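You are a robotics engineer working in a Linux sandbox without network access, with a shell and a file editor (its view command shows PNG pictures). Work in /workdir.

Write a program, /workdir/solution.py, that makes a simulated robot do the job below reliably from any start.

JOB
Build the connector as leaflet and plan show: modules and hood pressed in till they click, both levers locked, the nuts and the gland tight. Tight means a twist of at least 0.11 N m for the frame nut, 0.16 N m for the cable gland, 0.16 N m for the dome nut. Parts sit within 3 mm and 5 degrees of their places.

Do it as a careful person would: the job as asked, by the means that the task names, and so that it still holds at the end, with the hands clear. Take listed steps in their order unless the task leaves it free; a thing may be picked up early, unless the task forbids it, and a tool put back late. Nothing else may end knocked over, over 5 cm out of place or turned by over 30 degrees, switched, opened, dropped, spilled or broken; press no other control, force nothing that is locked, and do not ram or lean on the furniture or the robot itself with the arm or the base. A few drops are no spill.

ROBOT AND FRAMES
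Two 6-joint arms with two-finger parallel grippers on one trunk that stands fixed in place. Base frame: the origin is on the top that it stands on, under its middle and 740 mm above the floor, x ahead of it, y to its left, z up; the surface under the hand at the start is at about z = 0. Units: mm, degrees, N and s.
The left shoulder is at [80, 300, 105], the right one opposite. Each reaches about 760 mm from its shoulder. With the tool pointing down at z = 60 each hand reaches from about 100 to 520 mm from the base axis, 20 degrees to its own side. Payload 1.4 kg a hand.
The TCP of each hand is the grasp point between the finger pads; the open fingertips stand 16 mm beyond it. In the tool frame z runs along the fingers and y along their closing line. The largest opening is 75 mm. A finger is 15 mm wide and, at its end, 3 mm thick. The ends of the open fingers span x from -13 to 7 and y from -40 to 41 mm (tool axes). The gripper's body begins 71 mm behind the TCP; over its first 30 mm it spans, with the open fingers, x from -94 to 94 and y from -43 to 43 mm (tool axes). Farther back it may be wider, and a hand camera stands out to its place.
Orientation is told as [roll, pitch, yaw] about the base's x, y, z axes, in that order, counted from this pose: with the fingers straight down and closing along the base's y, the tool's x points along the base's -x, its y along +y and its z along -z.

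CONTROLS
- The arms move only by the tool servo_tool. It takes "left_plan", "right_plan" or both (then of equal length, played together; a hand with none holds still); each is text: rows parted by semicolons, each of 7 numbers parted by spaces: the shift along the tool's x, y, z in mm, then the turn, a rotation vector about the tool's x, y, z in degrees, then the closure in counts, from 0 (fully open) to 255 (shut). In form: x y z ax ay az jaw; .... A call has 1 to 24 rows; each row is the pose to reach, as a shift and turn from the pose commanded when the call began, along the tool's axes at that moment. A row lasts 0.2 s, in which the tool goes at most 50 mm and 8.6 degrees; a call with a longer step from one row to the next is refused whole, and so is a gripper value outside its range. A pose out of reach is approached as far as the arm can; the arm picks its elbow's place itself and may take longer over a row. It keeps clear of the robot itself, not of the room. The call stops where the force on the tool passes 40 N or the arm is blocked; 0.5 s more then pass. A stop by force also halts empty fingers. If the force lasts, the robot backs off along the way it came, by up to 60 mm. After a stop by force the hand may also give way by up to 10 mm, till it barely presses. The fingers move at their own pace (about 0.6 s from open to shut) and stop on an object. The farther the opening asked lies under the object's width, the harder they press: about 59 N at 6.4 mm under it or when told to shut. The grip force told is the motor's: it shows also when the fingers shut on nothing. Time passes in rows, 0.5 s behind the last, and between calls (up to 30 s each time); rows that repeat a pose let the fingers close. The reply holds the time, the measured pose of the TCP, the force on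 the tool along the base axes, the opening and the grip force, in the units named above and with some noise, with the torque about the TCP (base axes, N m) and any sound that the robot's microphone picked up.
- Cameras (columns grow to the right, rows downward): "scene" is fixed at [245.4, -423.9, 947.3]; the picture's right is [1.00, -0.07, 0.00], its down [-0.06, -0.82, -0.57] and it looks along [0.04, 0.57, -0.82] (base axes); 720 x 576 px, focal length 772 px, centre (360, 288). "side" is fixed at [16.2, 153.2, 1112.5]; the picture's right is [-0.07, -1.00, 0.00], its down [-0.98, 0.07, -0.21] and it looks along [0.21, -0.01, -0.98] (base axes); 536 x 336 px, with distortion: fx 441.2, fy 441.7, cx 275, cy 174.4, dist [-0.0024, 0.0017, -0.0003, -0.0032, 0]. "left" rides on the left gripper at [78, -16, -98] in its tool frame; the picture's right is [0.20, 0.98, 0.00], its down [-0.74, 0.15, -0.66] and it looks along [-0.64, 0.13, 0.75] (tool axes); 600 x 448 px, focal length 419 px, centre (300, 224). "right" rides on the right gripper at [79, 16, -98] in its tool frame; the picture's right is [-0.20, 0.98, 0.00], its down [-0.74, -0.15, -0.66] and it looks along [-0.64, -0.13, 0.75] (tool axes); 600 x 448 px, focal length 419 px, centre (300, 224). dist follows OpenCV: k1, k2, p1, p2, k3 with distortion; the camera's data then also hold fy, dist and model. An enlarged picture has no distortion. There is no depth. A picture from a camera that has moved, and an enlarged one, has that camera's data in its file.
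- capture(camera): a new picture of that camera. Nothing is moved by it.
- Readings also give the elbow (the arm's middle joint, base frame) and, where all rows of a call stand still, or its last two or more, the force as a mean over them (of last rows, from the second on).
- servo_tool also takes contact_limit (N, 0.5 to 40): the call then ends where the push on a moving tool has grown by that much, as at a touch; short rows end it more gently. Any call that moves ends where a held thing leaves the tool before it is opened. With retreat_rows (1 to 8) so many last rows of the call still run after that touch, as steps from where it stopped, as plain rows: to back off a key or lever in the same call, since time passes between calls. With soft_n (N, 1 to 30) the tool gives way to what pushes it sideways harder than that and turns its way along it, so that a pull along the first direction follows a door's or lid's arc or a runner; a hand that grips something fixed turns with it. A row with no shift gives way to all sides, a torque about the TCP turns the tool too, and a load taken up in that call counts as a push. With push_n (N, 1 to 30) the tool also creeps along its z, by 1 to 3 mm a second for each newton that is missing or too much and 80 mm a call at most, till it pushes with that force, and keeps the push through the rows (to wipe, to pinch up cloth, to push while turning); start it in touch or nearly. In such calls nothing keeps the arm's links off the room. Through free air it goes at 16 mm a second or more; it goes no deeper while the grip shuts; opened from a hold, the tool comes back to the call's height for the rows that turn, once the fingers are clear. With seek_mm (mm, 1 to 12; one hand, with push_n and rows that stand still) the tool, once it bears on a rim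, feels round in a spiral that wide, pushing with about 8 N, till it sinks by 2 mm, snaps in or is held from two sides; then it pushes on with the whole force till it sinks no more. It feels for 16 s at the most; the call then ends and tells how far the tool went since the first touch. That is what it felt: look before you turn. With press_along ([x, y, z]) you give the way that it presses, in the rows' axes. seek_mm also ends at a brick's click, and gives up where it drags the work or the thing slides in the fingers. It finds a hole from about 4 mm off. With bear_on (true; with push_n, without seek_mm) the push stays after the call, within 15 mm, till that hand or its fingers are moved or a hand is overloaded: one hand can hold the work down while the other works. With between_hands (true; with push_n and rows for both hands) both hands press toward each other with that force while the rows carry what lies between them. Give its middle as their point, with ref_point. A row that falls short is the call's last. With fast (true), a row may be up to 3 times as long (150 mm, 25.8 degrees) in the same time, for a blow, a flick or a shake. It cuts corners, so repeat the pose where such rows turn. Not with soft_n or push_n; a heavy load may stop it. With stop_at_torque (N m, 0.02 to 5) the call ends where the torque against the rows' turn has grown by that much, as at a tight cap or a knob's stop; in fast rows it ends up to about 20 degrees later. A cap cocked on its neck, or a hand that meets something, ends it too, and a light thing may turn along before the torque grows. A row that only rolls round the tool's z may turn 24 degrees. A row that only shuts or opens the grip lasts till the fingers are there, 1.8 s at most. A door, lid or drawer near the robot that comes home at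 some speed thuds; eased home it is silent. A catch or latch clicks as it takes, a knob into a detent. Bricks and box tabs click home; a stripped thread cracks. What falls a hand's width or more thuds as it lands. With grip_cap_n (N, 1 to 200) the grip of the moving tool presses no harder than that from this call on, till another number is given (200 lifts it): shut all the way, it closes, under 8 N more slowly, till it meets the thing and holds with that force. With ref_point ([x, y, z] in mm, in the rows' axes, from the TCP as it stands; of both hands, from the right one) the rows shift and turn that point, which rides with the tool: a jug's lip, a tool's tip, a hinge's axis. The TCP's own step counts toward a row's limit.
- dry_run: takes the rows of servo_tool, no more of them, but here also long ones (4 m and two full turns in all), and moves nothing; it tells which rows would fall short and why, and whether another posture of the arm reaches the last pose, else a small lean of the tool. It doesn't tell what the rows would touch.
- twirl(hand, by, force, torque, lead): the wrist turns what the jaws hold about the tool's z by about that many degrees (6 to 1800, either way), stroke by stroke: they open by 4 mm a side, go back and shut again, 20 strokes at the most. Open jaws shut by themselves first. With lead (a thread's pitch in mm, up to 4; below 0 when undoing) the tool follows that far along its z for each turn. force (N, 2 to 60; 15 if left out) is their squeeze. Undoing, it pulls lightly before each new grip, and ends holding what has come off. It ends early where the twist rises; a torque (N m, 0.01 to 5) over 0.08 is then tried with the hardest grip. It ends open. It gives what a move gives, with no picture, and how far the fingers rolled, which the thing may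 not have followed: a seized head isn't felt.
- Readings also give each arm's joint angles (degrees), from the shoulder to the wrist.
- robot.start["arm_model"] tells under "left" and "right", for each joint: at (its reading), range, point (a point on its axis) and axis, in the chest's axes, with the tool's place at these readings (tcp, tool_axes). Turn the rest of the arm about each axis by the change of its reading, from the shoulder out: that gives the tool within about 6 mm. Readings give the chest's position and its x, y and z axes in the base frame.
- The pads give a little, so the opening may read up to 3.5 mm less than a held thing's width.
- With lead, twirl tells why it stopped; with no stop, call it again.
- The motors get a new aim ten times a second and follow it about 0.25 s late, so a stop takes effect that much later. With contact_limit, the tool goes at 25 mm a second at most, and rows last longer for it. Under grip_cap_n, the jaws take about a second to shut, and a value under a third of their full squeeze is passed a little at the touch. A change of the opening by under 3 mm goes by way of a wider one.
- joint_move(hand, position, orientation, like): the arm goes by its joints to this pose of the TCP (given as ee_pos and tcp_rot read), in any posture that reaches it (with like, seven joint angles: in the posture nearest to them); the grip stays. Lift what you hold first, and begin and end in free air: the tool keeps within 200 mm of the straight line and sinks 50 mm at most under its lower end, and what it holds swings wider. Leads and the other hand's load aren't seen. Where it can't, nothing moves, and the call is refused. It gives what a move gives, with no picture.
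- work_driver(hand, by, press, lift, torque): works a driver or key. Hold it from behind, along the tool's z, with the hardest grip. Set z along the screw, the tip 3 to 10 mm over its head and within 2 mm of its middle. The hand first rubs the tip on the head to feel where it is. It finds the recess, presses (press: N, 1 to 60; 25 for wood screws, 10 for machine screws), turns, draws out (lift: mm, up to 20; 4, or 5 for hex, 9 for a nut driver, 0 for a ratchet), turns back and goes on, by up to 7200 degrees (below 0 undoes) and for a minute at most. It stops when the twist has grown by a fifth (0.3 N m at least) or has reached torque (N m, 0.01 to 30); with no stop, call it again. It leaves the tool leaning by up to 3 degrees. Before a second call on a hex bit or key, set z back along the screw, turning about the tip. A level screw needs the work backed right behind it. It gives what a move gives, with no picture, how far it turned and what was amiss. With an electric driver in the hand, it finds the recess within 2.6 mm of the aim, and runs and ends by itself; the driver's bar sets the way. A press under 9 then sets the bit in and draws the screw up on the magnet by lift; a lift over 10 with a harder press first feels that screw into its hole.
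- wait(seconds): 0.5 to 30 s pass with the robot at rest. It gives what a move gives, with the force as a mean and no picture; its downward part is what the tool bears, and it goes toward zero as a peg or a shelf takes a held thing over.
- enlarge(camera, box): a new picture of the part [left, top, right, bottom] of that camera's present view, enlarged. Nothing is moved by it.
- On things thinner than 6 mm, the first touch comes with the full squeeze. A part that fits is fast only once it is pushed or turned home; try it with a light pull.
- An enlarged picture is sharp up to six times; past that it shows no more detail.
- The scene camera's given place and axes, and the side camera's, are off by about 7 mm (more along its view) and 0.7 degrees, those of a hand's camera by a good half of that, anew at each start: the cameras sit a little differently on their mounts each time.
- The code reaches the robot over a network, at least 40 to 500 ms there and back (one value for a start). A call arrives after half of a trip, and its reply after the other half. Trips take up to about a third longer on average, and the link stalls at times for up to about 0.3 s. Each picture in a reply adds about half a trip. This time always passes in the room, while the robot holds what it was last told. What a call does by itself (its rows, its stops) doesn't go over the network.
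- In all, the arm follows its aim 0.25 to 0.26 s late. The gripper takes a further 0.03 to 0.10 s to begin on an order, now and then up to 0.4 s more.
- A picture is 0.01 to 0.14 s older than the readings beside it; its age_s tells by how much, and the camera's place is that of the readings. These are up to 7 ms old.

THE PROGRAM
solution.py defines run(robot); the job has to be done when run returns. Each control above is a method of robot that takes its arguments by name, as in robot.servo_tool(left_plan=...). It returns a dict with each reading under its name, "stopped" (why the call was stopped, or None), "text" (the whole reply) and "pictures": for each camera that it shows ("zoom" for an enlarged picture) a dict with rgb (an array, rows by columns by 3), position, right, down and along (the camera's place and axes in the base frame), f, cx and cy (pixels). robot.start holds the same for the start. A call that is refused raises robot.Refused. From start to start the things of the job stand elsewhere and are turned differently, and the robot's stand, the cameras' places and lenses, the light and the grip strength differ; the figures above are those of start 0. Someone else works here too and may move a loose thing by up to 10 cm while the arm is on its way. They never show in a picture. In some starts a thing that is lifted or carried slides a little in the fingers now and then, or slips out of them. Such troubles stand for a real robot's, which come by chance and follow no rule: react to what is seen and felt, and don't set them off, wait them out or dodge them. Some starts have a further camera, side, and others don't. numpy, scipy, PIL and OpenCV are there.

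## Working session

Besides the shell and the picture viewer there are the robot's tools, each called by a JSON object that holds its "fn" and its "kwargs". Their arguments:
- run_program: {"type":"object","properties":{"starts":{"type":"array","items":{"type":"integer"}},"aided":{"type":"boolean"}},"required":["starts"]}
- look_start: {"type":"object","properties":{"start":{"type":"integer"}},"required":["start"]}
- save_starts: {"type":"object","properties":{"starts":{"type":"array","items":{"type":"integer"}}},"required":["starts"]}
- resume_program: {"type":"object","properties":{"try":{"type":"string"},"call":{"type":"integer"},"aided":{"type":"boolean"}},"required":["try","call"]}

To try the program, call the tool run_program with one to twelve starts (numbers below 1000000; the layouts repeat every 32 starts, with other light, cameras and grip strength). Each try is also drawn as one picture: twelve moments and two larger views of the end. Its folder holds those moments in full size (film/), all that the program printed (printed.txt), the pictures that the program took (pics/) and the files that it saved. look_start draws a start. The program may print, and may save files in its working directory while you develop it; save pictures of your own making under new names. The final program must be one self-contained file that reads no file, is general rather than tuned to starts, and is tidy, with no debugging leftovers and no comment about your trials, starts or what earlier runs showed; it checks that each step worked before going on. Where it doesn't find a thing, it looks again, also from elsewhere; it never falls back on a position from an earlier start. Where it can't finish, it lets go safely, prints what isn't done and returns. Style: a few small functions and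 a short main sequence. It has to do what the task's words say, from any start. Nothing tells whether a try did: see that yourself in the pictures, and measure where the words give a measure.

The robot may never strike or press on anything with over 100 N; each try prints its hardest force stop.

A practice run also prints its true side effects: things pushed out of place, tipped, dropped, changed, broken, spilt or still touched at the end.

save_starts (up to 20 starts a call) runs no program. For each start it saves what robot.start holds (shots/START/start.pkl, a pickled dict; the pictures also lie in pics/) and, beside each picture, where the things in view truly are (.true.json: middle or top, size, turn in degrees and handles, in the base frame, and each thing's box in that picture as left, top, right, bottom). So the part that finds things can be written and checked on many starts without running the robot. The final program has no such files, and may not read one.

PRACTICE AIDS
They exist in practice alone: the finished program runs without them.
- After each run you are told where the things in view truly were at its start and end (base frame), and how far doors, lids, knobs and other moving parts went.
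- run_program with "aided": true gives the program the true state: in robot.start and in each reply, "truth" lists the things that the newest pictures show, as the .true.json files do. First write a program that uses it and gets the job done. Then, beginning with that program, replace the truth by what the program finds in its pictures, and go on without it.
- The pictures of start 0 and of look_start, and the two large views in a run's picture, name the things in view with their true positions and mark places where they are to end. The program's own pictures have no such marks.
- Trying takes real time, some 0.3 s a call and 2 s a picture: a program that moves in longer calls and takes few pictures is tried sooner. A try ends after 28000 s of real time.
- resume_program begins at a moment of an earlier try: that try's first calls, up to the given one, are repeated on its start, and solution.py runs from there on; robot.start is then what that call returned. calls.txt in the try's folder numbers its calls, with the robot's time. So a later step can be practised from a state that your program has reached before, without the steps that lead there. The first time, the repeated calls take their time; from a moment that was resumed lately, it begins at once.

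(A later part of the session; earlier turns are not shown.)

```bash
cd /workdir && cat src/b_view.py src/c_shapes.py
```

```text
# ---------------------------------------------------------------- pictures

class View:
    """A hand camera's picture, with the camera's pose and the shapes that hide parts of it."""

    def __init__(self, picture, camera):
        self.rgb, self.f, self.camera = picture['rgb'], picture['f'], camera
        self.centre = np.array([picture['cx'], picture['cy']]) - 0.5
        self.size = np.array(self.rgb.shape[1::-1])
        self.tone = cv2.GaussianBlur(np.sqrt(self.rgb.astype(np.float32) * 255), (0, 0), 0.8)
        self.free = np.ones(self.rgb.shape[:2], bool)
        self.hiders = Shape()

    @property
    def eye(self):
        return self.camera[:3, 3]

    def shrunk(self, by):
        """The same view with fewer pixels."""
        cx, cy = (self.centre + 0.5) / by
        small = cv2.resize(self.rgb, None, fx=1 / by, fy=1 / by, interpolation=cv2.INTER_AREA)
        view = View({'rgb': small, 'f': self.f / by, 'cx': cx, 'cy': cy}, self.camera)
        view.free, view.hiders = cv2.resize(np.uint8(self.free), view.size) > 0, self.hiders
        return view

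    def pixels(self, points):
        p = (points - self.eye) @ self.camera[:3, :3]
        return p[..., :2] / np.maximum(p[..., 2:], 1) * self.f + self.centre

    def ground(self, pixel, z=0):
        """Where a pixel's ray reaches the height z."""
        ray = self.camera[:3, :3] @ (*(pixel - self.centre), self.f)
        return self.eye + ray * (z - self.eye[2]) / min(ray[2], -10)

    def cover(self, shape, T=np.eye(4), grow=0):
        """The pixels that a shape covers."""
        mask, seen = np.zeros(self.free.shape, np.uint8), inv(self.camera) @ T
        for solid in shape.solids:
            p = apply(seen, solid)
            if p[:, 2].min() > 5:
                corners = (p[:, :2] / p[:, 2:] * self.f + self.centre).clip(-9000, 9000)
                cv2.fillConvexPoly(mask, cv2.convexHull(corners.round().astype(np.int32)), 1)
        return cv2.dilate(mask, np.ones((2 * grow + 1,) * 2, np.uint8)) > 0

    def edges(self, shape, T):
        """The shape's edge points that no solid hides."""
        edges = shape.outline(apply(inv(T), self.eye))
        return edges[~self.hiders.hides(self.eye, apply(T, edges[:, :3]))] if self.hiders.solids else edges

    def samples(self, edges, T):
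        """Those of the edge points that are in the picture: as they are, as pixels, and the normals there."""
        points = apply(T, edges[:, :3])
        at = self.pixels(points)
        along = self.pixels(points + 0.1 * edges[:, 3:6] @ T[:3, :3].T) - at
        ok = (at > 3).all(1) & (at < self.size - 4).all(1)
        ok &= norm(along, axis=1) * norm(points - self.eye, axis=1) / self.f > 0.02
        ok[ok] = self.free[at[ok, 1].astype(int), at[ok, 0].astype(int)]
        return edges[ok, :3], at[ok], unit(along[ok])[:, ::-1] * [1, -1]

    def match(self, at, normals, reach):
        """How far along each normal the picture's nearest clear edge lies, and how sure that is."""
        steps = np.arange(-reach - 2, reach + 3)
        line = at[:, None] + steps[None, :, None] * normals[:, None]
        aside = (normals[:, ::-1] * [1, -1])[:, None]
        tones = sum(cv2.remap(self.tone, np.float32(line + side * aside), None, cv2.INTER_LINEAR,
                              borderMode=cv2.BORDER_REPLICATE) for side in (-1.2, 0, 1.2))
        slope = np.sqrt((tones[:, 2:] - tones[:, :-2]) ** 2 @ np.ones(3)) / 6
        a, b, c = slope[:, :-2], slope[:, 1:-1], slope[:, 2:]
        merit = ((b >= a) & (b > c)) * b / (b + 8) * np.exp(-0.7 * (steps[2:-2] / reach) ** 2)
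        best = np.arange(len(at)), merit.argmax(1)
        a, b, c = a[best], b[best], c[best]
        offset = best[1] - reach + np.clip(0.5 * (a - c) / np.minimum(a - 2 * b + c, -1e-6), -0.5, 0.5)
        return offset, np.where(merit[best] > 0, b * b / (b * b + 25), 0)

    @cached_property
    def slopes(self):
        """The products of the picture's slopes: xx, xy and yy."""
        gx, gy = (cv2.Sobel(self.tone, -1, i, 1 - i, scale=1 / 8) for i in (1, 0))
        return [square @ np.ones(3, np.float32) for square in (gx * gx, gx * gy, gy * gy)]

    @cached_property
    def edge_maps(self):
        """How strong an edge there is near each pixel, for twelve directions."""
        xx, xy, yy = self.slopes
        power, spread = (xx + yy) / (xx + yy + 30) * self.free, cv2.magnitude(xx - yy, 2 * xy) + 1e-6
        cosine, sine, maps = (xx - yy) / spread, 2 * xy / spread, []
        for k in range(12):
            facing = cv2.addWeighted(cosine, math.cos(k * math.pi / 6) / 2, sine, math.sin(k * math.pi / 6) / 2, 0.5)
            maps.append(cv2.GaussianBlur(cv2.dilate(power * cv2.pow(facing, 8), np.ones((3, 3))), (0, 0), 1.2))
        return np.array(maps)

    def slide(self, shape, T, reach):
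        """Shift the shape over the table, by reach at most, to where its edges fit best; give score and pose."""
        points, _, normals = self.samples(self.edges(shape, T), T)
        if len(points) < 10:
            return 0, T
        keep = np.linspace(0, len(points) - 1, min(len(points), 100)).astype(int)
        bins = np.int32(np.round(np.arctan2(normals[keep, 1], normals[keep, 0]) * 12 / np.pi)) % 12
        steps = np.linspace(-reach, reach, int(0.7 * reach * self.f / norm(T[:3, 3] - self.eye)) | 3)
        shifts = np.stack(np.meshgrid(steps, steps, 0), -1).reshape(-1, 3)
        x, y, z = np.float32(shifts @ self.camera[:3, :3]).T[..., None] + np.float32(
            apply(inv(self.camera) @ T, points[keep])).T[:, None]
        u, v = (np.int32(w / z * np.float32(self.f) + np.float32(c + 0.5)).clip(0, n - 1)
                for w, c, n in zip((x, y), self.centre, self.size.tolist()))
        scores = self.edge_maps.take((bins * self.size[1] + v) * self.size[0] + u).mean(1)
        return scores.max(), pose(*shifts[scores.argmax()]) @ T

    def fit(self, shape, T, prior, reaches=(8, 6, 4, 3, 2, 2), home=None):
        """Fit the shape's edges, held to home (else T) by the information matrix prior.

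        Gives the pose, the share of the edges that were found and the picture's information on the pose.
        """
        home = T if home is None else home
        for turn, reach in enumerate(reaches):
            if turn % 3 == 0:
                edges = self.edges(shape, T)
            points, at, normals = self.samples(edges, T)
            if len(points) < 10:
                return T, 0, np.zeros((6, 6))
            offset, sure = self.match(at, normals, reach)
            seen = inv(self.camera) @ T
            p = apply(seen, points)
            shift = np.column_stack([normals, -(normals * p[:, :2]).sum(1) / p[:, 2]]) * self.f / p[:, 2:] @ seen[:3, :3]
            J, x, pull = np.hstack([shift, np.radians(np.cross(points, shift))]), np.zeros(6), prior @ gap(home, T)
            for _ in range(4):
                weight = sure / (1 + ((offset - J @ x) / (0.3 * reach)) ** 2) ** 2 / (0.7 * reach) ** 2
                info = J.T * weight @ J
                x = np.linalg.solve(info + prior, J.T * weight @ offset - pull)
            T = T @ pose(*x)
        return T, (sure * np.exp(-((offset - J @ x) / 1.2) ** 2)).sum() / (len(offset) + 5), info


def leeway(sigmas, T=np.eye(4)):
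    """The information matrix for a pose T whose shifts and turns, in the outer axes, have these spreads."""
    turn = np.zeros((6, 6))
    turn[:3, :3] = turn[3:, 3:] = T[:3, :3]
    return turn.T / np.square(sigmas) @ turn


# ---------------------------------------------------------------- the things, each in its own frame

def lever_shape():
    """The open lever at the base's left end, in the base's frame: two cheeks with hooks, and the bar."""
    plate = ((39.3, 42), (46, 35.5), (97.7, 32), (101, 42), (84.5, 62.5), (70, 65.7), (43.5, 48))
    hook = ((70, 65.7), (59.7, 74.3), (63.5, 77), (84.5, 62.5))
    bar = ((103.5, 27.5), (110, 36.5), (96, 46.5), (89.5, 37.5))
    cheeks = [[(i * x, y, z) for x in (28, 30) for y, z in outline] for i in SIDES for outline in (plate, hook)]
    return Shape([*cheeks, [(29 * i, y, z) for i in SIDES for y, z in bar]])


def lever_pose(side, raised):
    return pose(rz=90 - 90 * side) @ about((0, 45, 42), (raised, 0, 0))


def module_shape(diameters, contacts):
    rings = [ring(d, 35.8, at, 8 if d < 5 else 14) for d in diameters for at in contacts]
    return Shape([box(14.1, 30.6, 0, 35.8)], rings, step=1.5)


def board_shape(width, run, height, depth):
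    """A leaning board, from the middle of its front foot."""
    face = np.array([(0, width / 2, 0), (0, -width / 2, 0), (run, -width / 2, height), (run, width / 2, height)])
    return Shape(marks=[face], plain=[np.r_[face - (6, 0, 0), rect(1, width, 0, (depth, 0))]], step=6)


SIDES = (1, -1)
SLOTS = 17 * (np.arange(6) - 2.5)
STUD = 63.6
PLATE, HOLDER_SIZE = (108.7, 239.3, 8), (200, 60, 17.5)
BASE = Shape([box(108.7, 239.3, 0, 8), box(41.7, 147.9, 58, 65.5),
              *[rod(9.8, 8, 8.8, (i * 44, j * 108.9), 16) for i, j in product(SIDES, SIDES)],
              *[rod(4, 65.5, 81.5, (0, j * STUD), 12) for j in SIDES]],
             [rect(13.7, 59.7, 8, (-43, 0)), rect(38, 107, 65.5), rect(48.5, 154.2, 58)],
             [box(48.5, 154.2, 8, 58)], step=3)
LEVER = lever_shape()
HOLDER = Shape([box(200, 60, 0, 17.5)], [rect(16.9, 33, 17.5, (32 * k, 0)) for k in np.arange(6) - 2.5], step=3)
LEAFLET, PLAN = board_shape(420, 135, 265, 193), board_shape(270, 90, 179, 143)
FRAME = Shape([box(36.7, 102.2, 0, 22), *[box(19.6, 21.1, 11, 13.5, (0, j * 61.65)) for j in SIDES]],
              [*[rect(32.4, 16, 22, (0, y)) for y in SLOTS], *[ring(7, 13.5, (0, j * STUD), 12) for j in SIDES]])
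NUT = Shape([rod(14, 0.4, 12.1), rod(16.4, 12.1, 25.1)],
            [ring(7.85, 26.1, n=16), ring(14.3, 26.1), ring(7.85, 0, n=16)[::-1]], step=1.5)
POWER = module_shape((6, 7.85), [(0, 8.7 * j) for j in (-1, 0, 1)])
AIR = module_shape((7.6, 9.3), [(0, 6.54 * j) for j in SIDES])
SIGNAL = module_shape((2.3, 4.1), [(3.62 * i, 4.36 * (j - 2.5)) for i in SIDES for j in range(6)])
HOOD = Shape([box(50.2, 154, 0, 59.5), rod(39.2, 59.5, 64.5),
              *[apply(pose(0, j * 45, 13.4, ry=90 * i), rod(5.3, 25.1, 30.5, n=12)) for i, j in product(SIDES, SIDES)]],
             [ring(24.7, 64.5)], step=3)
GLAND = Shape([rod(23, 0, 7.4), apply(pose(rz=30), rod(36.5, 7.4, 18.7, n=6)), rod(27.05, 18.7, 30)],
              [ring(25.2, 31.1), ring(21.1, 31.1), ring(19.15, 30), ring(19.15, 0)[::-1]])
BUNG = Shape([rod(17.9, 0.6, 20.4), rod(13.05, 20.4, 39)], step=1.5)
DOME = Shape([rod(35.9, 0.6, 15), np.r_[ring(33.3, 19), ring(24.2, 22.1)]],
             [ring(15.2, 22.1), ring(27, 0)[::-1]], [rod(33.1, 15, 19)])
# The table, and the camera mast that stands on it.
ROOM = Shape(plain=[box(3000, 3000, -200, 0), rod(120, 0, 110, n=12), np.r_[ring(70, 110, n=8), ring(70, 650, (-150, 0), 8)]])
WALLS = Shape(plain=[box(100, 3000, 0, 1200, (500, 0)), box(3000, 100, 0, 1200, (0, -720))])  # in the base's frame


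class Kind:
    """A sort of part. It looks the same after a turn by period about its axis.

    Each grip is the heading, width and height of a place where the pads can take it.
    """

    def __init__(self, name, shape, colour, period, grips):
        self.name, self.shape, self.colour, self.period, self.grips = name, shape, colour, period, grips
        self.spins = [pose(rz=a) for a in range(0, 360, 180 if period == 180 else 30)]
        self.corners = np.vstack(shape.solids)
        self.middle = np.array([0, 0, self.corners[:, 2].max() / 2])
        self.radius = norm(self.corners - self.middle, axis=1).max()
        self.rests = [self.laid(turn) for turn in (pose(), pose(ry=90), pose(rx=180), pose(rx=90))]
        self.rests = self.rests[:4 if period == 180 else 3]
        self.slants = [self.laid(turn) for turn in (pose(ry=20), pose(rx=20), pose(ry=45), pose(ry=68))]

    def laid(self, turn):
        """The part turned so, on the level z = 0, with its middle over the origin."""
        x, y, _ = apply(turn, self.middle)
        return pose(-x, -y, -apply(turn, self.corners)[:, 2].min()) @ turn


MODULE_GRIPS = [(0, 30.6, 26), (90, 14, 26)]
KINDS = {kind.name: kind for kind in (
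    Kind('hood', HOOD, 'grey', 180, [(90, 50.2, 36)]),
    Kind('frame', FRAME, 'grey', 180, [(90, 36.7, 11)]),
    Kind('bung', BUNG, 'red', 1, [(0, 12.8, 33)]),
    Kind('frame nut', NUT, 'brass', 1, [(0, 15.5, 16)]),
    Kind('air module', AIR, 'blue', 180, MODULE_GRIPS),
    Kind('signal module', SIGNAL, 'beige', 180, MODULE_GRIPS),
    Kind('power module', POWER, 'black', 180, MODULE_GRIPS),
    Kind('dome nut', DOME, 'black', 1, [(0, 36, 13)]),
    Kind('gland', GLAND, 'silver', 60, [(0, 27, 28)]))}

# A finger's sections, from the tip back: z, least x, inner y and outer y (from the pad's face).
FINGER = np.array([(14.5, -5.9, 0, 2.8), (-12.4, -29.2, 0.8, 7.6), (-45, -58.9, 3, 21.2), (-66, -94, 3, 37)])


def finger_section(z, side, opening, count=2):
    back, inner, outer = (np.interp(-z, -FINGER[:, 0], FINGER[:, k]) for k in (1, 2, 3))
    return [(x, side * (opening / 2 + y), z) for x in np.linspace(back, 6.3, count) for y in (inner, outer)]


@lru_cache(64)
def finger_shape(opening):
    """Both fingers in the tool's frame; only the outline of their front parts is used for fits."""
    pieces = [finger_section(a, side, opening) + finger_section(b, side, opening)
              for a, b in zip(FINGER[:, 0], FINGER[1:, 0]) for side in SIDES]
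    shape = Shape(pieces[:4], plain=pieces[4:], step=1.5)
    shape.edges = shape.edges[(np.abs(shape.edges[:, 5]) > 0.1) | (shape.edges[:, 2] > 10)] * np.r_[np.ones(12), 0]
    return shape


@lru_cache(64)
def hand_balls(opening, side):
    """Balls (x, y, z, radius) that fill the fingers, the gripper's body and the camera, in the tool's frame."""
    fingers = [(*p, 0) for z in (16, 10, 3, -4, -12, -21, -32, -45, -55, -66) for i in SIDES
               for p in finger_section(z, i, opening, 3 + int((16 - z) / 10))]
    body = [(x, y, -86, 20) for x in range(-80, 1, 20) for y in (-30, 0, 30)]
    camera = [(x, -16 * side, -104, 25 if x > 70 else 14) for x in (5, 30, 55, 80)]
    return np.array(fingers + body + camera + [(-44, 0, z, 38) for z in (-115, -145)], float)
```

```bash
cd /workdir && cat src/d_arm.py
```

```text
# ---------------------------------------------------------------- the arms

DOWN = np.diag([-1.0, 1, -1, 1])  # the tool with its fingers straight down
LIMITS = np.array([(-148, 173), (-88, 118), (20, 175), (-88, 88), (25, 155), (-118, 118)], float)
FOREARM = np.hypot(245, 60)
ERRORS = np.array([5, 5, 5, 1, 1, 1] + [2.5] * 6)  # spreads of the errors in an arm's foot and joints
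SAG = np.array([0.8, 1.8, 1.8, 1.2, 1.2, 1.2])  # the most by which free joints lag behind their command


def link_frames(side, q):
    """Each joint's frame and the tool's, as the motors tell them."""
    frames = [pose(60, 300 * side, 64.1, rz=-side * q[0])]
    for step in (pose(20, 0, 40.9, ry=q[1]), pose(z=264, ry=q[2] - 90), pose(245, 0, 60, ry=q[3] - 90),
                 pose(z=-74, rx=side * (q[4] - 90)), pose(z=-35.3, rz=side * q[5]), pose(-44, 0, -131) @ DOWN):
        frames.append(frames[-1] @ step)
    return frames


def joint_angles(side, T):
    """The joint angles at which the motors tell the pose T; not a number where it is out of reach."""
    wrist = apply(T, (-44, 0, -166.3)) - (60, 300 * side, 105)
    azimuth = np.degrees(np.arctan2(wrist[1], wrist[0]))
    M = pose(rz=-azimuth) @ T @ DOWN
    pitch, lean, roll = np.arctan2(M[0, 2], M[2, 2]), -np.arcsin(M[1, 2].clip(-1, 1)), np.arctan2(M[1, 0], M[1, 1])
    r, z = np.hypot(*wrist[:2]) - 20 + 74 * np.sin(pitch), wrist[2] + 74 * np.cos(pitch)
    d = np.hypot(r, z)
    if not 20 < d < 264 + FOREARM:
        return np.full(6, np.nan)
    shoulder = np.arctan2(r, z) - np.arccos((264 ** 2 + d * d - FOREARM ** 2) / (528 * d))
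    elbow = np.pi - np.arccos((264 ** 2 + FOREARM ** 2 - d * d) / (528 * FOREARM)) + np.arctan2(60, 245)
    return np.r_[-side * azimuth, np.degrees(
        [shoulder, elbow, pitch + np.pi - shoulder - elbow, np.pi / 2 + side * lean, side * roll])]


def spare(q):
    """How far the joints stay from their limits; below zero where they cannot get there."""
    return -99 if np.isnan(q[0]) else min((q - LIMITS[:, 0]).min(), (LIMITS[:, 1] - q).min())


def camera_pose(picture):
    T = np.eye(4)
    u, _, v = np.linalg.svd(np.array([picture[key] for key in ('right', 'down', 'along')]).T)
    T[:3] = np.c_[u @ v, picture['position']]
    return T


class Arm:
    """One arm, driven in true poses: its readings are corrected by the errors that calibration finds."""

    def __init__(self, robot, name):
        self.robot, self.name, self.side = robot, name, 1 if name == 'left' else -1
        self.errors = 0 * ERRORS
        self.jaw = 0
        self.load = None  # the part in the fingers
        self.read(robot.start)
        self.aim = self.q  # the joint positions last commanded
        self.lens = robot.start['pictures'][name]
        self.mount = inv(self.told) @ camera_pose(self.lens)  # the camera in the tool's frame

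    def read(self, reply):
        self.reply = reply
        roll, pitch, yaw = self.reading('tcp_rot')
        self.told = pose(*self.reading('ee_pos'), rz=yaw) @ pose(ry=pitch) @ pose(rx=roll) @ DOWN
        self.q = joint_angles(self.side, self.told)
        self.opening, self.force = self.reading('grip_width'), np.array(self.reading('contact_force'))
        return reply

    def reading(self, name):
        return self.reply[f'{self.name}_{name}']

    def foot(self):
        place = pose(60, 300 * self.side)
        return place @ pose(*self.errors[:6]) @ inv(place)

    def frames(self, q):
        return self.foot() @ link_frames(self.side, q + self.errors[6:])

    def tool(self, q=None):
        return self.frames(self.q if q is None else q)[-1]

    def effects(self, q):
        """How each of the errors shifts and turns the camera, in its own axes."""
        frames = self.frames(q)
        back = inv(frames[-1] @ self.mount)
        axes = ((5, -self.side), (4, 1), (4, 1), (4, 1), (3, self.side), (5, self.side))
        joints = [sign * carry(back @ frame)[:, k] for frame, (k, sign) in zip(frames, axes)]
        return np.column_stack([carry(back @ self.foot() @ pose(60, 300 * self.side)), *joints])

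    def joints(self, T):
        return joint_angles(self.side, inv(self.foot()) @ T) - self.errors[6:]

    def balls(self, q, opening=None):
        """Balls that fill the hand, and others that fill the arm's links."""
        frames = self.frames(q)
        hand = hand_balls(round(self.opening if opening is None else opening), self.side)
        corners = frames[[0, 1, 2, 3, 4], :3, 3]
        links = np.vstack([np.linspace(a, b, n) for a, b, n in zip(corners, corners[1:], (2, 8, 8, 3))])
        return np.c_[apply(frames[-1], hand[:, :3]), hand[:, 3]], np.c_[links, np.full(len(links), 45)]

    def anchor(self):
        """Command the pose that the tool is at, which ends any push."""
        self.aim, now = self.q, self.reading
        self.read(self.robot.joint_move(hand=self.name, position=now('ee_pos'), orientation=now('tcp_rot'),
                                        like=now('joint angles')))

    def drive(self, path, **options):
        """Command the joint positions, one a row; tell whether the last was reached without a stop."""
        self.sounds = ''
        for first in range(0, len(path), 24):
            origin, part = link_frames(self.side, self.aim)[-1], path[first:][:24]
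            steps = [gap(origin, link_frames(self.side, q)[-1]) for q in part]
            rows = ';'.join(' '.join(f'{v:.3f}' for v in step) + f' {self.jaw}' for step in steps)
            reply = self.read(self.robot.servo_tool(**{self.name + '_plan': rows}, **options))
            self.aim, self.sounds = part[-1], self.sounds + reply.get('heard', '')
            note('drive', len(part), options, self.told[:3, 3], self.force, self.opening, extras(reply))
            if reply['stopped'] or 'push_n' in options or 'soft_n' in options:
                self.anchor()
            if reply['stopped']:
                return False
        return True

    def follow(self, corners, speed=220, **options):
        """Move through the joint positions, starting and ending gently."""
        fine = np.vstack([np.linspace(a, b, 1 + 40 // len(corners) + 1) for a, b in zip([self.aim, *corners], corners)])
        poses = [link_frames(self.side, q)[-1] for q in fine]
        steps = [gap(a, b) for a, b in zip(poses, poses[1:])]
        rows = np.cumsum([0] + [max(norm(step[:3]) / speed * 5, norm(step[3:]) / 8, 1e-6) for step in steps])
        paces = np.ones(int(rows[-1]) + 1)
        if len(paces) > 3:
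            paces = np.r_[0.3, 0.7, paces[2:], 0.7, 0.3]
        done = np.cumsum(paces) / paces.sum() * rows[-1]
        return self.drive(np.array([np.interp(done, rows, joint) for joint in fine.T]).T, **options)

    def trace(self, poses, speed=100, **options):
        """Move the tool through the poses, making up for what it now lags behind its command."""
        path = np.array([self.joints(T) for T in poses])
        if min(map(spare, path)) < min(0, spare(self.q)) - 1:
            raise Trouble(f'the {self.name} arm cannot reach a pose')
        return self.follow(path + np.clip(self.aim - self.q, -SAG, SAG), speed, **options)

    def line(self, T, speed=100, **options):
        start = self.tool()
        step = gap(start, T)
        return self.trace([start @ pose(*step * k / 6) for k in range(1, 7)], speed, **options)

    def settle(self, T, within=0.5, tries=5):
        """Move to T and take up what the joints' friction leaves."""
        for _ in range(tries):
            miss = gap(self.tool(), T)
            if norm(miss[:3]) < within and norm(miss[3:]) < 2 * within:
                break
            self.line(T)

    def set_jaws(self, opening, **options):
        self.jaw = int(np.clip(round(255 * (1 - opening / 75)), 0, 255))
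        self.drive([self.aim], **options)

    def look(self, at=None, radius=0):
        """A picture from the hand's camera; with a point, enlarged to show so much around it."""
        zoom, f, centre = 1, self.lens['f'], np.array([self.lens['cx'], self.lens['cy']])
        if at is not None:
            point = apply(inv(self.tool() @ self.mount), at)
            zoom = np.clip(centre[1] * point[2] / (f * radius), 1, 4)
        if zoom > 1.2:
            half = centre / zoom
            middle = np.clip(point[:2] / point[2] * f + centre, half, 2 * centre - half)
            frame = np.r_[middle - half, middle + half].round().astype(int).tolist()
            picture = self.robot.enlarge(camera=self.name, box=frame)['pictures']['zoom']
        else:
            picture = self.robot.capture(camera=self.name)['pictures'][self.name]
        view = View(picture, self.tool() @ self.mount)
        view.arm, view.q, view.tool = self, self.q, self.tool()
        view.free = ~view.cover(finger_shape(round(self.opening)), view.tool, 3)
        return view

    def fit_mount(self):
        """Find where the camera truly sits, from the fingers' outline at several openings; tell whether it worked."""
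        home, views = inv(self.mount), []
        for opening in (75, 40, 14):
            self.set_jaws(opening)
            picture = self.robot.capture(camera=self.name)['pictures'][self.name]
            views.append((View(picture, np.eye(4)), finger_shape(self.opening)))
        T, shares = fit_fingers(views, home)
        note('mount', self.name, np.array(shares), gap(home, T))
        if min(shares) > 0.55:
            self.mount = inv(T)
        return min(shares) > 0.55


def fit_fingers(views, home):
    """The tool's pose before the camera, near home, and the share of the fingers' edges that fit in each view."""
    prior, shares = leeway([4, 4, 4, 0.3, 0.3, 0.3]), []
    small, fingers = views[0][0].shrunk(2), views[0][1]
    T = max((small.fit(fingers, pose(*shift) @ home, prior, (12, 8, 5, 3, 2), home)
             for shift in product((0, -5, 5), (0, -5, 5), (0, -6, 6))), key=lambda fit: fit[1])[0]
    for view, fingers in views:
        T, share, info = view.fit(fingers, T, prior)
        prior = prior + 0.05 * info
        shares.append(share)
    return T, shares
```

```bash
cd /workdir && cat src/e_bench.py
```

```text
# ---------------------------------------------------------------- the bench: what stands where, and free ways

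RAISED = np.array([0, 5, 75, 87, 90, 0.0])
PARKED = np.array([0, -12, 62, 45, 90, 0.0])
UNSURVEYED = Shape(plain=[box(2000, 2000, 0, 80), np.r_[rect(400, 1400, 0, (340, 0)), rect(300, 1400, 285, (390, 0))]])


class Thing:
    def __init__(self, name, shape, place):
        self.name, self.shape, self.pose = name, shape, place


class Part(Thing):
    """A part of the job; its pose is None while it is not known where it lies."""

    def __init__(self, kind, place=None):
        super().__init__(kind.name, kind.shape, place)
        self.kind = kind
        self.in_hand = None  # its pose in the tool's frame while it is held
        self.seat = None  # its pose in the base's frame once it is built in


class Bench:
    def __init__(self, robot):
        self.robot = robot
        self.arms = [Arm(robot, 'left'), Arm(robot, 'right')]
        self.busy = None  # the arm that is at work
        self.base = self.unsurveyed = None
        self.fixtures = []  # the things that are not to be moved
        self.parts = []  # the parts of the job, wherever they are
        self.random = np.random.default_rng(0)

    def other(self, arm):
        return self.arms[arm is self.arms[0]]

    def obstacles(self, *but):
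        shape = ROOM
        for thing in self.fixtures + self.parts:
            if thing not in but and thing.pose is not None and all(arm.load is not thing for arm in self.arms):
                shape = shape.plus(thing.shape, thing.pose)
        return shape

    def clearance(self, arm, q, obstacles, opening=None, other_q=None):
        """How far the arm stays from the obstacles, the other arm and its own upper arm."""
        hand, links = arm.balls(q, opening)
        balls = np.vstack([hand, links[6:] - (0, 0, 0, 8)])
        others = np.vstack(self.other(arm).balls(self.other(arm).q if other_q is None else other_q))[-45:]
        return min((obstacles.distance(balls[:, :3]) - balls[:, 3]).min(), ball_gap(balls, others) - 10,
                   ball_gap(hand, links[:9]) + 10)

    def way(self, arm, goal):
        """Corners of a free way by the joints to the goal, or None."""
        obstacles = self.obstacles()

        def room(q):
            free = self.clearance(arm, q, obstacles)
            if arm.load:
                corners = apply(arm.tool(q) @ arm.load.in_hand, np.vstack(arm.load.shape.solids))
                free = min(free, obstacles.distance(corners).min())
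            return free

        def passable(a, b):
            count = int(np.abs((b - a) / [1.5, 2, 2, 3, 4, 5]).max()) + 2
            for q in self.random.permutation(np.linspace(a, b, count)):
                need = min(24, *(free - 1 + 0.3 * norm(q - end) for end, free in ends))
                if spare(q) < min(0, spare(arm.q)) or room(q) < need:
                    return False
            return True

        ends = [(q, room(q)) for q in (arm.q, goal)]
        lifts = np.outer((0, 6, 12, 20, 30, 45), (0, -1, -0.3, 0, 0, 0))
        ups, downs = ([q] + [up for up in q + lifts[1:] if passable(q, up)] for q in (arm.q, goal))
        ways = [[ups[min(k, len(ups) - 1)], downs[min(k, len(downs) - 1)]] for k in range(len(lifts))]
        for _ in range(150):
            up, down = self.random.choice(ups), self.random.choice(downs)
            ways.append([up, (up + down + 2 * RAISED) / 4 + self.random.normal(0, 20, 6), down])
        for stops in ways:
            if all(passable(a, b) for a, b in zip(stops, stops[1:])):
                return [*stops, goal]

    def go(self, arm, goal):
        for _ in range(3):
            corners = self.way(arm, goal)
            if corners is None:
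                break
            if not arm.follow(corners):
                raise Trouble(f'the {arm.name} arm was stopped on its way')
            if norm(gap(arm.tool(), arm.tool(goal))) < 20:
                return
            arm.anchor()
        raise Trouble(f'no free way for the {arm.name} arm')

    def call_up(self, arm):
        """Get the other arm out of this one's way."""
        self.busy = arm
        if np.abs(self.other(arm).q - PARKED).max() > 5:
            self.go(self.other(arm), PARKED)

    def viewpoints(self, arm, target, distances, slants=(0, 20, 35)):
        """Joint positions, free of obstacles, from which the camera sees the target past the fingers."""
        obstacles, aim = self.obstacles(), pose(rx=-12) @ inv(arm.mount)
        for distance, slant in product(distances, slants):
            for azimuth, roll in product(range(0, 360, 45 if slant else 360), range(0, 360, 30)):
                eye = pose(*target, rz=azimuth) @ pose(ry=slant) @ pose(z=distance, rz=roll) @ DOWN
                q = arm.joints(eye @ aim)
                if spare(q) > 3 and self.clearance(arm, q, obstacles, other_q=PARKED) > 25:
                    yield q


def ball_gap(a, b):
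    return (cdist(a[:, :3], b[:, :3]) - a[:, 3:] - b[:, 3]).min()


# ---------------------------------------------------------------- finding the base and calibrating on it

def blobs(mask, least):
    """The middles of a mask's patches, the largest first."""
    _, _, stats, middles = cv2.connectedComponentsWithStats(mask.astype(np.uint8))
    return [middles[k] for k in 1 + np.argsort(-stats[1:, 4]) if stats[k, 4] >= least]


def best_fit(view, shape, guesses, reach, sigmas, keep=3):
    """Slide each guess, fit the most likely ones and give the best as (pose, share, information)."""
    slid = sorted((view.slide(shape, T, reach) for T in guesses), key=lambda found: -found[0])
    fits = [view.fit(shape, T, leeway(sigmas, T), (8, 6, 4, 3, 3, 2, 2)) for _, T in slid[:keep]]
    return max(fits, key=lambda fit: fit[1], default=(None, 0, None))


def spot_base(view):
    """The base's pose, if its yellow strip leads to a good fit."""
    r, g, b = np.moveaxis(view.rgb.astype(float), 2, 0)
    for middle in blobs((g > 1.7 * b + 15) & (g > 0.7 * r) & (r > g) & view.free, 80)[:4]:
        guesses = [pose(*view.ground(middle, 8)[:2], rz=yaw) @ pose(43) for yaw in range(-90, 91, 5)]
        T, share, _ = best_fit(view, BASE, guesses, 24, (20, 20, 20, 4, 4, 4), keep=5)
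        note('base?', share, T[:3, 3], heading(T))
        if share > 0.5 and abs(T[2, 3]) < 45 and T[2, 2] > 0.97:
            return T


def find_base(bench):
    """Sweep both cameras over the middle of the table; the arms turn inward only, as a wall may be near."""
    for reach, turn, arm in product((5, 18, -8), (0, 25, 50), bench.arms):
        bench.call_up(arm)
        bench.go(arm, np.array([turn, reach, 83 - 0.7 * reach, 87, 58, 90]))
        T = spot_base(arm.look())
        if T is not None:
            return arm, T
    raise Trouble('the base was not found')


def varied(positions, count):
    """So many of the joint positions, as unlike each other as can be."""
    scaled = np.array(positions) / [25, 15, 15, 25, 20, 60]
    chosen = [0]
    while len(chosen) < min(count, len(positions)):
        chosen.append(cdist(scaled, scaled[chosen]).min(1).argmax())
    return [positions[k] for k in chosen]


def adjust(arms, marks, sightings):
    """Find the arms' errors and the marks' places that agree best with all sightings of the marks."""
    count = len(ERRORS)
    for _ in range(6):
        A = np.diag(1 / np.r_[ERRORS, ERRORS, [30] * 3 * len(marks)] ** 2)
        b = -A @ np.r_[arms[0].errors, arms[1].errors, np.zeros(3 * len(marks))]
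        for arm, q, mark, seen, info in sightings:
            camera = arm.tool(q) @ arm.mount
            miss, J = gap(camera, mark.pose @ inv(seen)), np.zeros((6, len(b)))
            J[:, count * arms.index(arm):][:, :count] = arm.effects(q)
            J[:, 2 * count + 3 * marks.index(mark):][:, :3] = -carry(inv(camera) @ mark.pose)[:, [0, 1, 5]]
            weighted = J.T @ info / np.sqrt(1 + miss @ info @ miss / 9)
            A, b = A + weighted @ J, b + weighted @ miss
        step = np.linalg.solve(A, b)
        for arm, change in zip(arms, step[:2 * count].reshape(2, -1)):
            arm.errors = arm.errors + change
        for mark, (x, y, yaw) in zip(marks, step[2 * count:].reshape(-1, 3)):
            mark.pose = mark.pose @ pose(x, y, rz=yaw)


def sighting(view, mark, guess, reach):
    """Measure a mark from a view: where it lies before the camera, and how that is to be weighed."""
    guesses = [guess @ pose(rz=yaw) for yaw in (-6, -3, 0, 3, 6)]
    T, share, info = best_fit(view, mark.shape, guesses, reach, (reach, reach, reach, 4, 4, 4))
    note('sighting', view.arm.name, mark.name, view.q, share, T is not None and gap(guess, T))
    if share < 0.45:
        return []
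    seen = inv(view.camera) @ T
    spread = carry(seen) @ inv(0.05 * info + leeway([30] * 6)) @ carry(seen).T + np.diag([0.5] * 3 + [0.15] * 3) ** 2
    return [(view.arm, view.q, mark, seen, inv(spread))]


def calibrate(bench):
    """Find the base, then look at it and at the holder beside it from many postures of each arm."""
    for arm in bench.arms:
        bench.go(arm, RAISED)
        arm.fit_mount()
        arm.set_jaws(0)
    first, seen = find_base(bench)
    bench.base = Thing('base', BASE.plus(LEVER, lever_pose(1, 0)).plus(LEVER, lever_pose(-1, 0)), upright(seen))
    holder = Thing('holder', HOLDER, bench.base.pose @ pose(-20, -255, rz=90))
    bench.unsurveyed = Thing('unsurveyed', UNSURVEYED, bench.base.pose)
    around = [Thing('walls', WALLS, bench.base.pose), bench.unsurveyed]
    bench.fixtures += [bench.base, holder, *around]
    sightings = sighting(first.look(), bench.base, seen, 10)
    for arm in (first, bench.other(first)):
        bench.call_up(arm)
        marks = [bench.base, holder]
        stands = [q for mark in marks for q in bench.viewpoints(arm, mark.pose[:3, 3], (260, 350, 440), (0, 25, 45))]
        stands = varied([arm.q] + stands, 10)[1:]
        while stands:
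            stands.sort(key=lambda q: np.abs(q - arm.q).max())
            corners = bench.way(arm, stands.pop(0))
            if corners:
                arm.follow(corners)
                view, known = arm.look(), sum(s[0] is arm for s in sightings)
                show('cal', view)
                for mark in marks:
                    if len(view.samples(view.edges(mark.shape, mark.pose), mark.pose)[0]) > 130:
                        sightings += sighting(view, mark, mark.pose, 20 if known > 3 else 55)
                adjust(bench.arms, marks, sightings)
                for thing in around:
                    thing.pose = bench.base.pose
```

```bash
cd /workdir && cat src/f_survey.py src/g_handle.py
```

```text
# ---------------------------------------------------------------- finding the loose things

CELLS = np.stack(np.meshgrid(np.arange(-285, 260, 15), np.arange(-540, 541, 15), 10), -1).reshape(-1, 3)


def mask_arms(bench, view):
    """Take the pixels that the arms cover out of the view."""
    mask = np.zeros(view.free.shape, np.uint8)
    for arm in bench.arms:
        hand, links = arm.balls(arm.q)
        balls = links if arm is view.arm else np.vstack([hand + (0, 0, 0, 8), links])
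        depths = apply(inv(view.camera), balls[:, :3])[:, 2]
        for at, radius, depth in zip(view.pixels(balls[:, :3]), balls[:, 3], depths):
            if depth > 110:
                cv2.circle(mask, at.round().astype(int).tolist(), int(1.15 * radius * view.f / depth), 1, -1)
    view.free &= mask == 0


def in_sight(view, points, obstacles):
    at = view.pixels(points).round().astype(int)
    ok = (at > 30).all(1) & (at < view.size - 30).all(1) & (norm(points - view.camera[:3, 3], axis=1) < 520)
    ok[ok] = cv2.erode(view.free.astype(np.uint8), np.ones((31, 31)))[at[ok, 1], at[ok, 0]]
    ok[ok] = ~obstacles.hides(view.camera[:3, 3], points[ok])
    return ok


def view_of(bench, target, distances=(340, 420)):
    """Go to a posture from which a hand's camera sees the target, and take a picture; None if there is none."""
    obstacles = bench.obstacles(bench.unsurveyed)
    for arm in sorted(bench.arms, key=lambda arm: -arm.side * target[1] - 60 * (arm is bench.busy)):
        stands = [q for q in bench.viewpoints(arm, target, distances)
                  if not obstacles.hides((arm.tool(q) @ arm.mount)[:3, 3], target[None])[0]]
        stands.sort(key=lambda q: np.abs(q - arm.q).max() / 3 + norm((arm.tool(q) @ arm.mount)[:2, 3] - target[:2]) / 3
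                    + bench.random.normal(0, 10))
        for q in stands[:3]:
            bench.call_up(arm)
            corners = bench.way(arm, q)
            if corners and arm.follow(corners):
                view = arm.look()
                mask_arms(bench, view)
                return view


def sweep(bench, hope):
    """Pictures of the table, the most hopeful cells that have not been seen first."""
    cells, obstacles = apply(bench.base.pose, CELLS), bench.obstacles(bench.unsurveyed)
    reach = np.min([norm(cells[:, :2] - (60, 300 * side), axis=1) for side in SIDES], 0)
    hope = hope * (obstacles.distance(cells + (0, 0, 3)) > 0) * (reach < 680) * (reach > 70) * (cells[:, 0] > -20)
    while hope.any():
        live = np.flatnonzero(hope)
        near = cdist(cells[live], cells[live]) < 150
        best = (near @ hope[live]).argmax()
        view = view_of(bench, cells[live[best]])
        note('sweep', CELLS[live[best]], len(live), view is not None and view.q)
        hope[norm(cells - cells[live[best]], axis=1) < 40] = 0
        if view is not None:
            hope[in_sight(view, cells, obstacles)] = 0
            yield view


def shades(view):
    """Each pixel's redness, blueness and brightness, as logarithms."""
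    r, g, b = cv2.split(np.log(cv2.GaussianBlur(view.rgb, (0, 0), 0.8) + np.float32(6)))
    return r - g, b - g, g


def table_shade(views):
    """The table's redness and blueness in these pictures of one camera."""
    found = np.hstack([np.array(shades(view))[:2, ::8, ::8][:, view.free[::8, ::8]] for view in views])
    return np.median(found[:, found[0] - found[1] > 0.1], axis=1)


def colours(view):
    """Masks of the parts' colours, told from the table's."""
    u, v, light = shades(view)
    u, v = u - view.arm.table[0], v - view.arm.table[1]
    table = np.hypot(u, v) < 0.05
    light = light - np.median(light[table] if table.any() else light)
    red, blue = u > 0.3, v > 0.33
    brass, grey = (v < -0.19) & ~red, (v - u > 0.15) & ~blue
    return {'red': red, 'blue': blue, 'brass': brass, 'grey': grey, 'table': table,
            'beige': (u + v < -0.055) & (v < 0.05) & (v > -0.3),
            'black': (grey & (light < -0.15)) | ((light < -0.8) & (np.hypot(u, v) < 0.2)),
            'silver': (v - u > 0.08) & ~blue & (light > -0.45)}


def find_board(bench, name, shape, near, views):
    """Find a board that stands near a place, as a white face with table before and beside it."""
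    face = shape.solids[0][:4] + (6, 0, 0)
    rim = np.vstack([np.linspace(a, b, 12) for a, b in zip(face, np.roll(face, -1, 0))])
    outward = 10 * unit(rim - face.mean(0))
    points = np.vstack([rim - outward, (rim + outward).clip((-999, -999, 0), 999)])
    places = [near @ pose(x, y, rz=yaw)
              for x, y, yaw in product(range(-80, 81, 10), range(-130, 131, 13), range(-28, 29, 4))]
    spots, scores = np.array([apply(T, points) for T in places]), 0
    for view in views:
        masks = colours(view)
        sign = np.pad((masks['silver'] * 1.0 - 2 * masks['table']) * view.free, 1)
        u, v = np.moveaxis(np.int32(view.pixels(spots) + 1.5).clip(0, view.size + 1), 2, 0)
        scores += sign[v, u][:, :len(rim)].sum(1) - sign[v, u][:, len(rim):].clip(-1, 0.3).sum(1)
    T, best = places[np.argmax(scores)], 0
    prior = leeway((8, 8, 2, 0.5, 0.5, 2))
    for view in views:
        fitted, share, info = view.fit(shape, T, prior, (12, 8, 6, 4, 3, 2))
        if share > 0.4:
            T, prior, best = fitted, prior + 0.02 * info, max(best, share)
    spread = np.sqrt(np.diag(inv(prior)))[:2]
    note('board', name, max(scores), best, spread, gap(bench.base.pose, T))
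    return Thing(name, shape, upright(T)) if spread.max() < 4 else None


def floors(bench, view, pixel, kind):
    """The heights of the level surfaces on which a part that is seen at the pixel may rest."""
    heights = [0]
    for thing, (x, y, z) in ((bench.base, PLATE), (bench.holder, HOLDER_SIZE)):
        at = apply(inv(thing.pose), view.ground(pixel, z + kind.middle[2]))
        if abs(at[0]) < x / 2 + 4 and abs(at[1]) < y / 2 + 4:
            heights.append(z)
    return heights


def likeness(view, masks, kind, T, share):
    """How well a part at T explains the picture's edges and colours; near 1 for the true one."""
    whole = view.cover(kind.shape, T, 1)
    shown, near = whole & view.free, np.zeros(whole.shape, np.uint8)
    if shown.sum() < 0.5 * whole.sum() + 1:
        return 0
    for at in view.samples(kind.shape.outline(apply(inv(T), view.eye)), T)[1].round().astype(int).tolist():
        cv2.circle(near, at, round(1 + 0.8 * view.f / norm(T[:3, 3] - view.eye)), 1, -1)
    energy = (view.slopes[0][shown] + view.slopes[2][shown]).clip(10, 200) - 9.9
    explained = energy @ near[shown] / energy.sum()
    return 1.4 * share * explained ** 0.5 * min(1, 0.2 + masks[kind.colour][shown].mean() / 0.6)


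def recognise(bench, view, kinds, point, reach):
    """The kind and pose that explain best what is seen near a point: (likeness, kind, pose)."""
    pixel, masks, found = view.pixels(point), colours(view), [(0, None, None)]
    small = view.shrunk(max(1, round(view.f / norm(point - view.eye) / 1.6)))

    def best_guesses(kind, rests):
        slid = []
        for rest, floor in product(rests, floors(bench, view, pixel, kind)):
            at = view.ground(pixel, floor + apply(rest, kind.middle)[2])
            yaws = np.arange(0, kind.period if abs(rest[2, 2]) > 0.99 else 360, min(12, 400 / kind.radius))
            slid += ranked(small.slide(kind.shape, pose(*at[:2], floor, rz=yaw) @ rest, reach) for yaw in yaws)[:3]
        return [T for _, T in ranked(slid)[:6]]

    def weigh(kind, guesses, sigmas, doubt):
        for T in guesses:
            T, share, _ = view.fit(kind.shape, T, leeway(sigmas, T), (12, 8, 6, 4, 3, 2, 2))
            found.append((likeness(view, masks, kind, T, share) * (1 - doubt - 0.02 * (1 - T[2, 2])), kind, T))

    for kind in kinds:
        weigh(kind, best_guesses(kind, kind.rests[:1 if kind.radius > 50 else 4]), (6, 6, 2.5, 1.5, 1.5, 8), 0)
    score, kind, T = ranked(found)[0]
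    if 0.2 < score < 0.8:
        weigh(kind, [T] + best_guesses(kind, kind.slants + kind.rests[1:]), (6, 6, 6, 12, 12, 12), 0.12)
    return ranked(found)[0]
# ---------------------------------------------------------------- taking and carrying

HOVER = 45
LEANS = (0, 12, -12, 24, -24, 36, -36)


def grasp_pose(grip, lean):
    """The tool in the part's frame, leaning about the line along which the fingers close."""
    return pose(z=grip[2], rz=grip[0]) @ pose(ry=lean) @ DOWN @ pose(z=-8)


def awkwardness(bench, arm, T, rise, opening, obstacles):
    """A cost for coming down on the tool pose T from so far above; infinite where it cannot be done."""
    low, high = arm.joints(T), arm.joints(pose(z=rise) @ T)
    slack = min(spare(low), spare(high))
    if slack < 2:
        return np.inf
    free = bench.clearance(arm, low, obstacles, opening, PARKED)
    if free > 0.5:
        free = min(free, *(bench.clearance(arm, q, obstacles, opening, PARKED) for q in (high, (low + high) / 2)))
    return np.inf if free <= 0.5 else 6 / slack + 5 / free + (abs(low[5]) + abs(low[4] - 90)) / 300


def best_of(costs):
    return min(costs, key=lambda entry: entry[0], default=(np.inf, None))


def plan_move(bench, arm, part, goals, rise, leans=LEANS):
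    """The best way for an arm to take a part to one of the goals: cost, grasp, grip's width and goal."""
    obstacles, plans = bench.obstacles(part), []
    for grip, lean in product(part.kind.grips, leans):
        grasp, width = grasp_pose(grip, lean), grip[1]
        take, spin = best_of((awkwardness(bench, arm, part.pose @ spin @ grasp, HOVER, width + 12, obstacles), spin)
                             for spin in part.kind.spins)
        if take < np.inf:
            put, goal = best_of((awkwardness(bench, arm, goal @ turn @ grasp, rise, width + 5, obstacles), goal @ turn)
                                for goal, turn in product(goals, part.kind.spins))
            plans.append((take + put + abs(lean) / 20, spin @ grasp, width, goal @ inv(spin)))
    return best_of(plans)


def look_at_part(bench, arm, part):
    """Measure a part on the table anew; tell whether it is still there."""
    view = arm.look(apply(part.pose, part.kind.middle), part.kind.radius + 25)
    T, share, _ = best_fit(view, part.shape, [part.pose], 8, (5, 5, 2, 0.7, 0.7, 6))
    note('part', part.name, share, gap(part.pose, T))
    show('part', view, (part.shape, T))
    if share > 0.25:
        part.pose = T
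    return share > 0.25


def look_at_load(view, part):
    """Measure how the part sits in the fingers; tell whether it is there."""
    free, view.free = view.free, np.ones_like(view.free)
    view.hiders = [(finger_shape(round(view.arm.opening + 1)), view.tool)]
    prior = leeway((2, 0.5, 2, 1, 3, 1), part.in_hand)
    guesses = [pose(z=-sunk) @ view.tool @ about((0, 0, 8), (0, tilt, 0)) @ part.in_hand
               for sunk, tilt in product((0, -2, 3, 6, 9, 12), (0, -6, 6))]
    fits = [view.fit(part.shape, T, prior, (8, 6, 4, 3, 2, 2)) for T in guesses]
    T, share, _ = max(fits, key=lambda fit: fit[1] + 0.02 * (fit is fits[0]))
    note('load', part.name, share, gap(view.tool @ part.in_hand, T), view.arm.opening)
    show('load', view, (part.shape, T))
    view.free, view.hiders = free, [(part.shape, T)]
    if share > 0.2:
        part.in_hand = inv(view.tool) @ T
    return share > 0.2


def take(bench, arm, part, grasp, width):
    bench.call_up(arm)
    arm.set_jaws(min(75, width + 36))
    bench.go(arm, arm.joints(pose(z=HOVER) @ part.pose @ grasp))
    if not look_at_part(bench, arm, part):
        raise Trouble(f'the {part.name} is not where it was')
    arm.set_jaws(width + 12)
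    T = part.pose @ grasp
    arm.settle(pose(z=HOVER - 5) @ T, 3)
    arm.line(pose(z=10) @ T)
    arm.settle(T, 0.6)
    note('grasp miss', gap(arm.tool(), T), arm.force)
    arm.set_jaws(0)
    note('gripped', arm.opening, width, gap(arm.tool(), T), arm.force)
    part.in_hand, arm.load = inv(arm.tool()) @ part.pose, part
    arm.line(pose(z=HOVER) @ T)


def assembly(bench):
    shape = bench.base.shape
    for part in bench.parts:
        if part.seat is not None:
            shape = shape.plus(part.shape, part.seat)
    return shape


def line_up(bench, arm, part, seat):
    """Look at the held part and at the work; give the tool's pose at which the part is at its seat."""
    view = arm.look(apply(bench.base.pose @ seat, part.kind.middle), max(75, part.kind.radius + 25))
    if not look_at_load(view, part):
        raise Trouble(f'the {part.name} is not in the fingers')
    work = assembly(bench)
    T, share, _ = view.fit(work, bench.base.pose, leeway((3, 3, 2, 0.6, 0.6, 0.6)), (12, 8, 6, 4, 3, 2, 2))
    note('work', share, gap(bench.base.pose @ seat, T @ seat), 'part is at', gap(T @ seat, view.tool @ part.in_hand))
    show('work', view, (work, T))
    return T @ seat @ inv(part.in_hand)
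```

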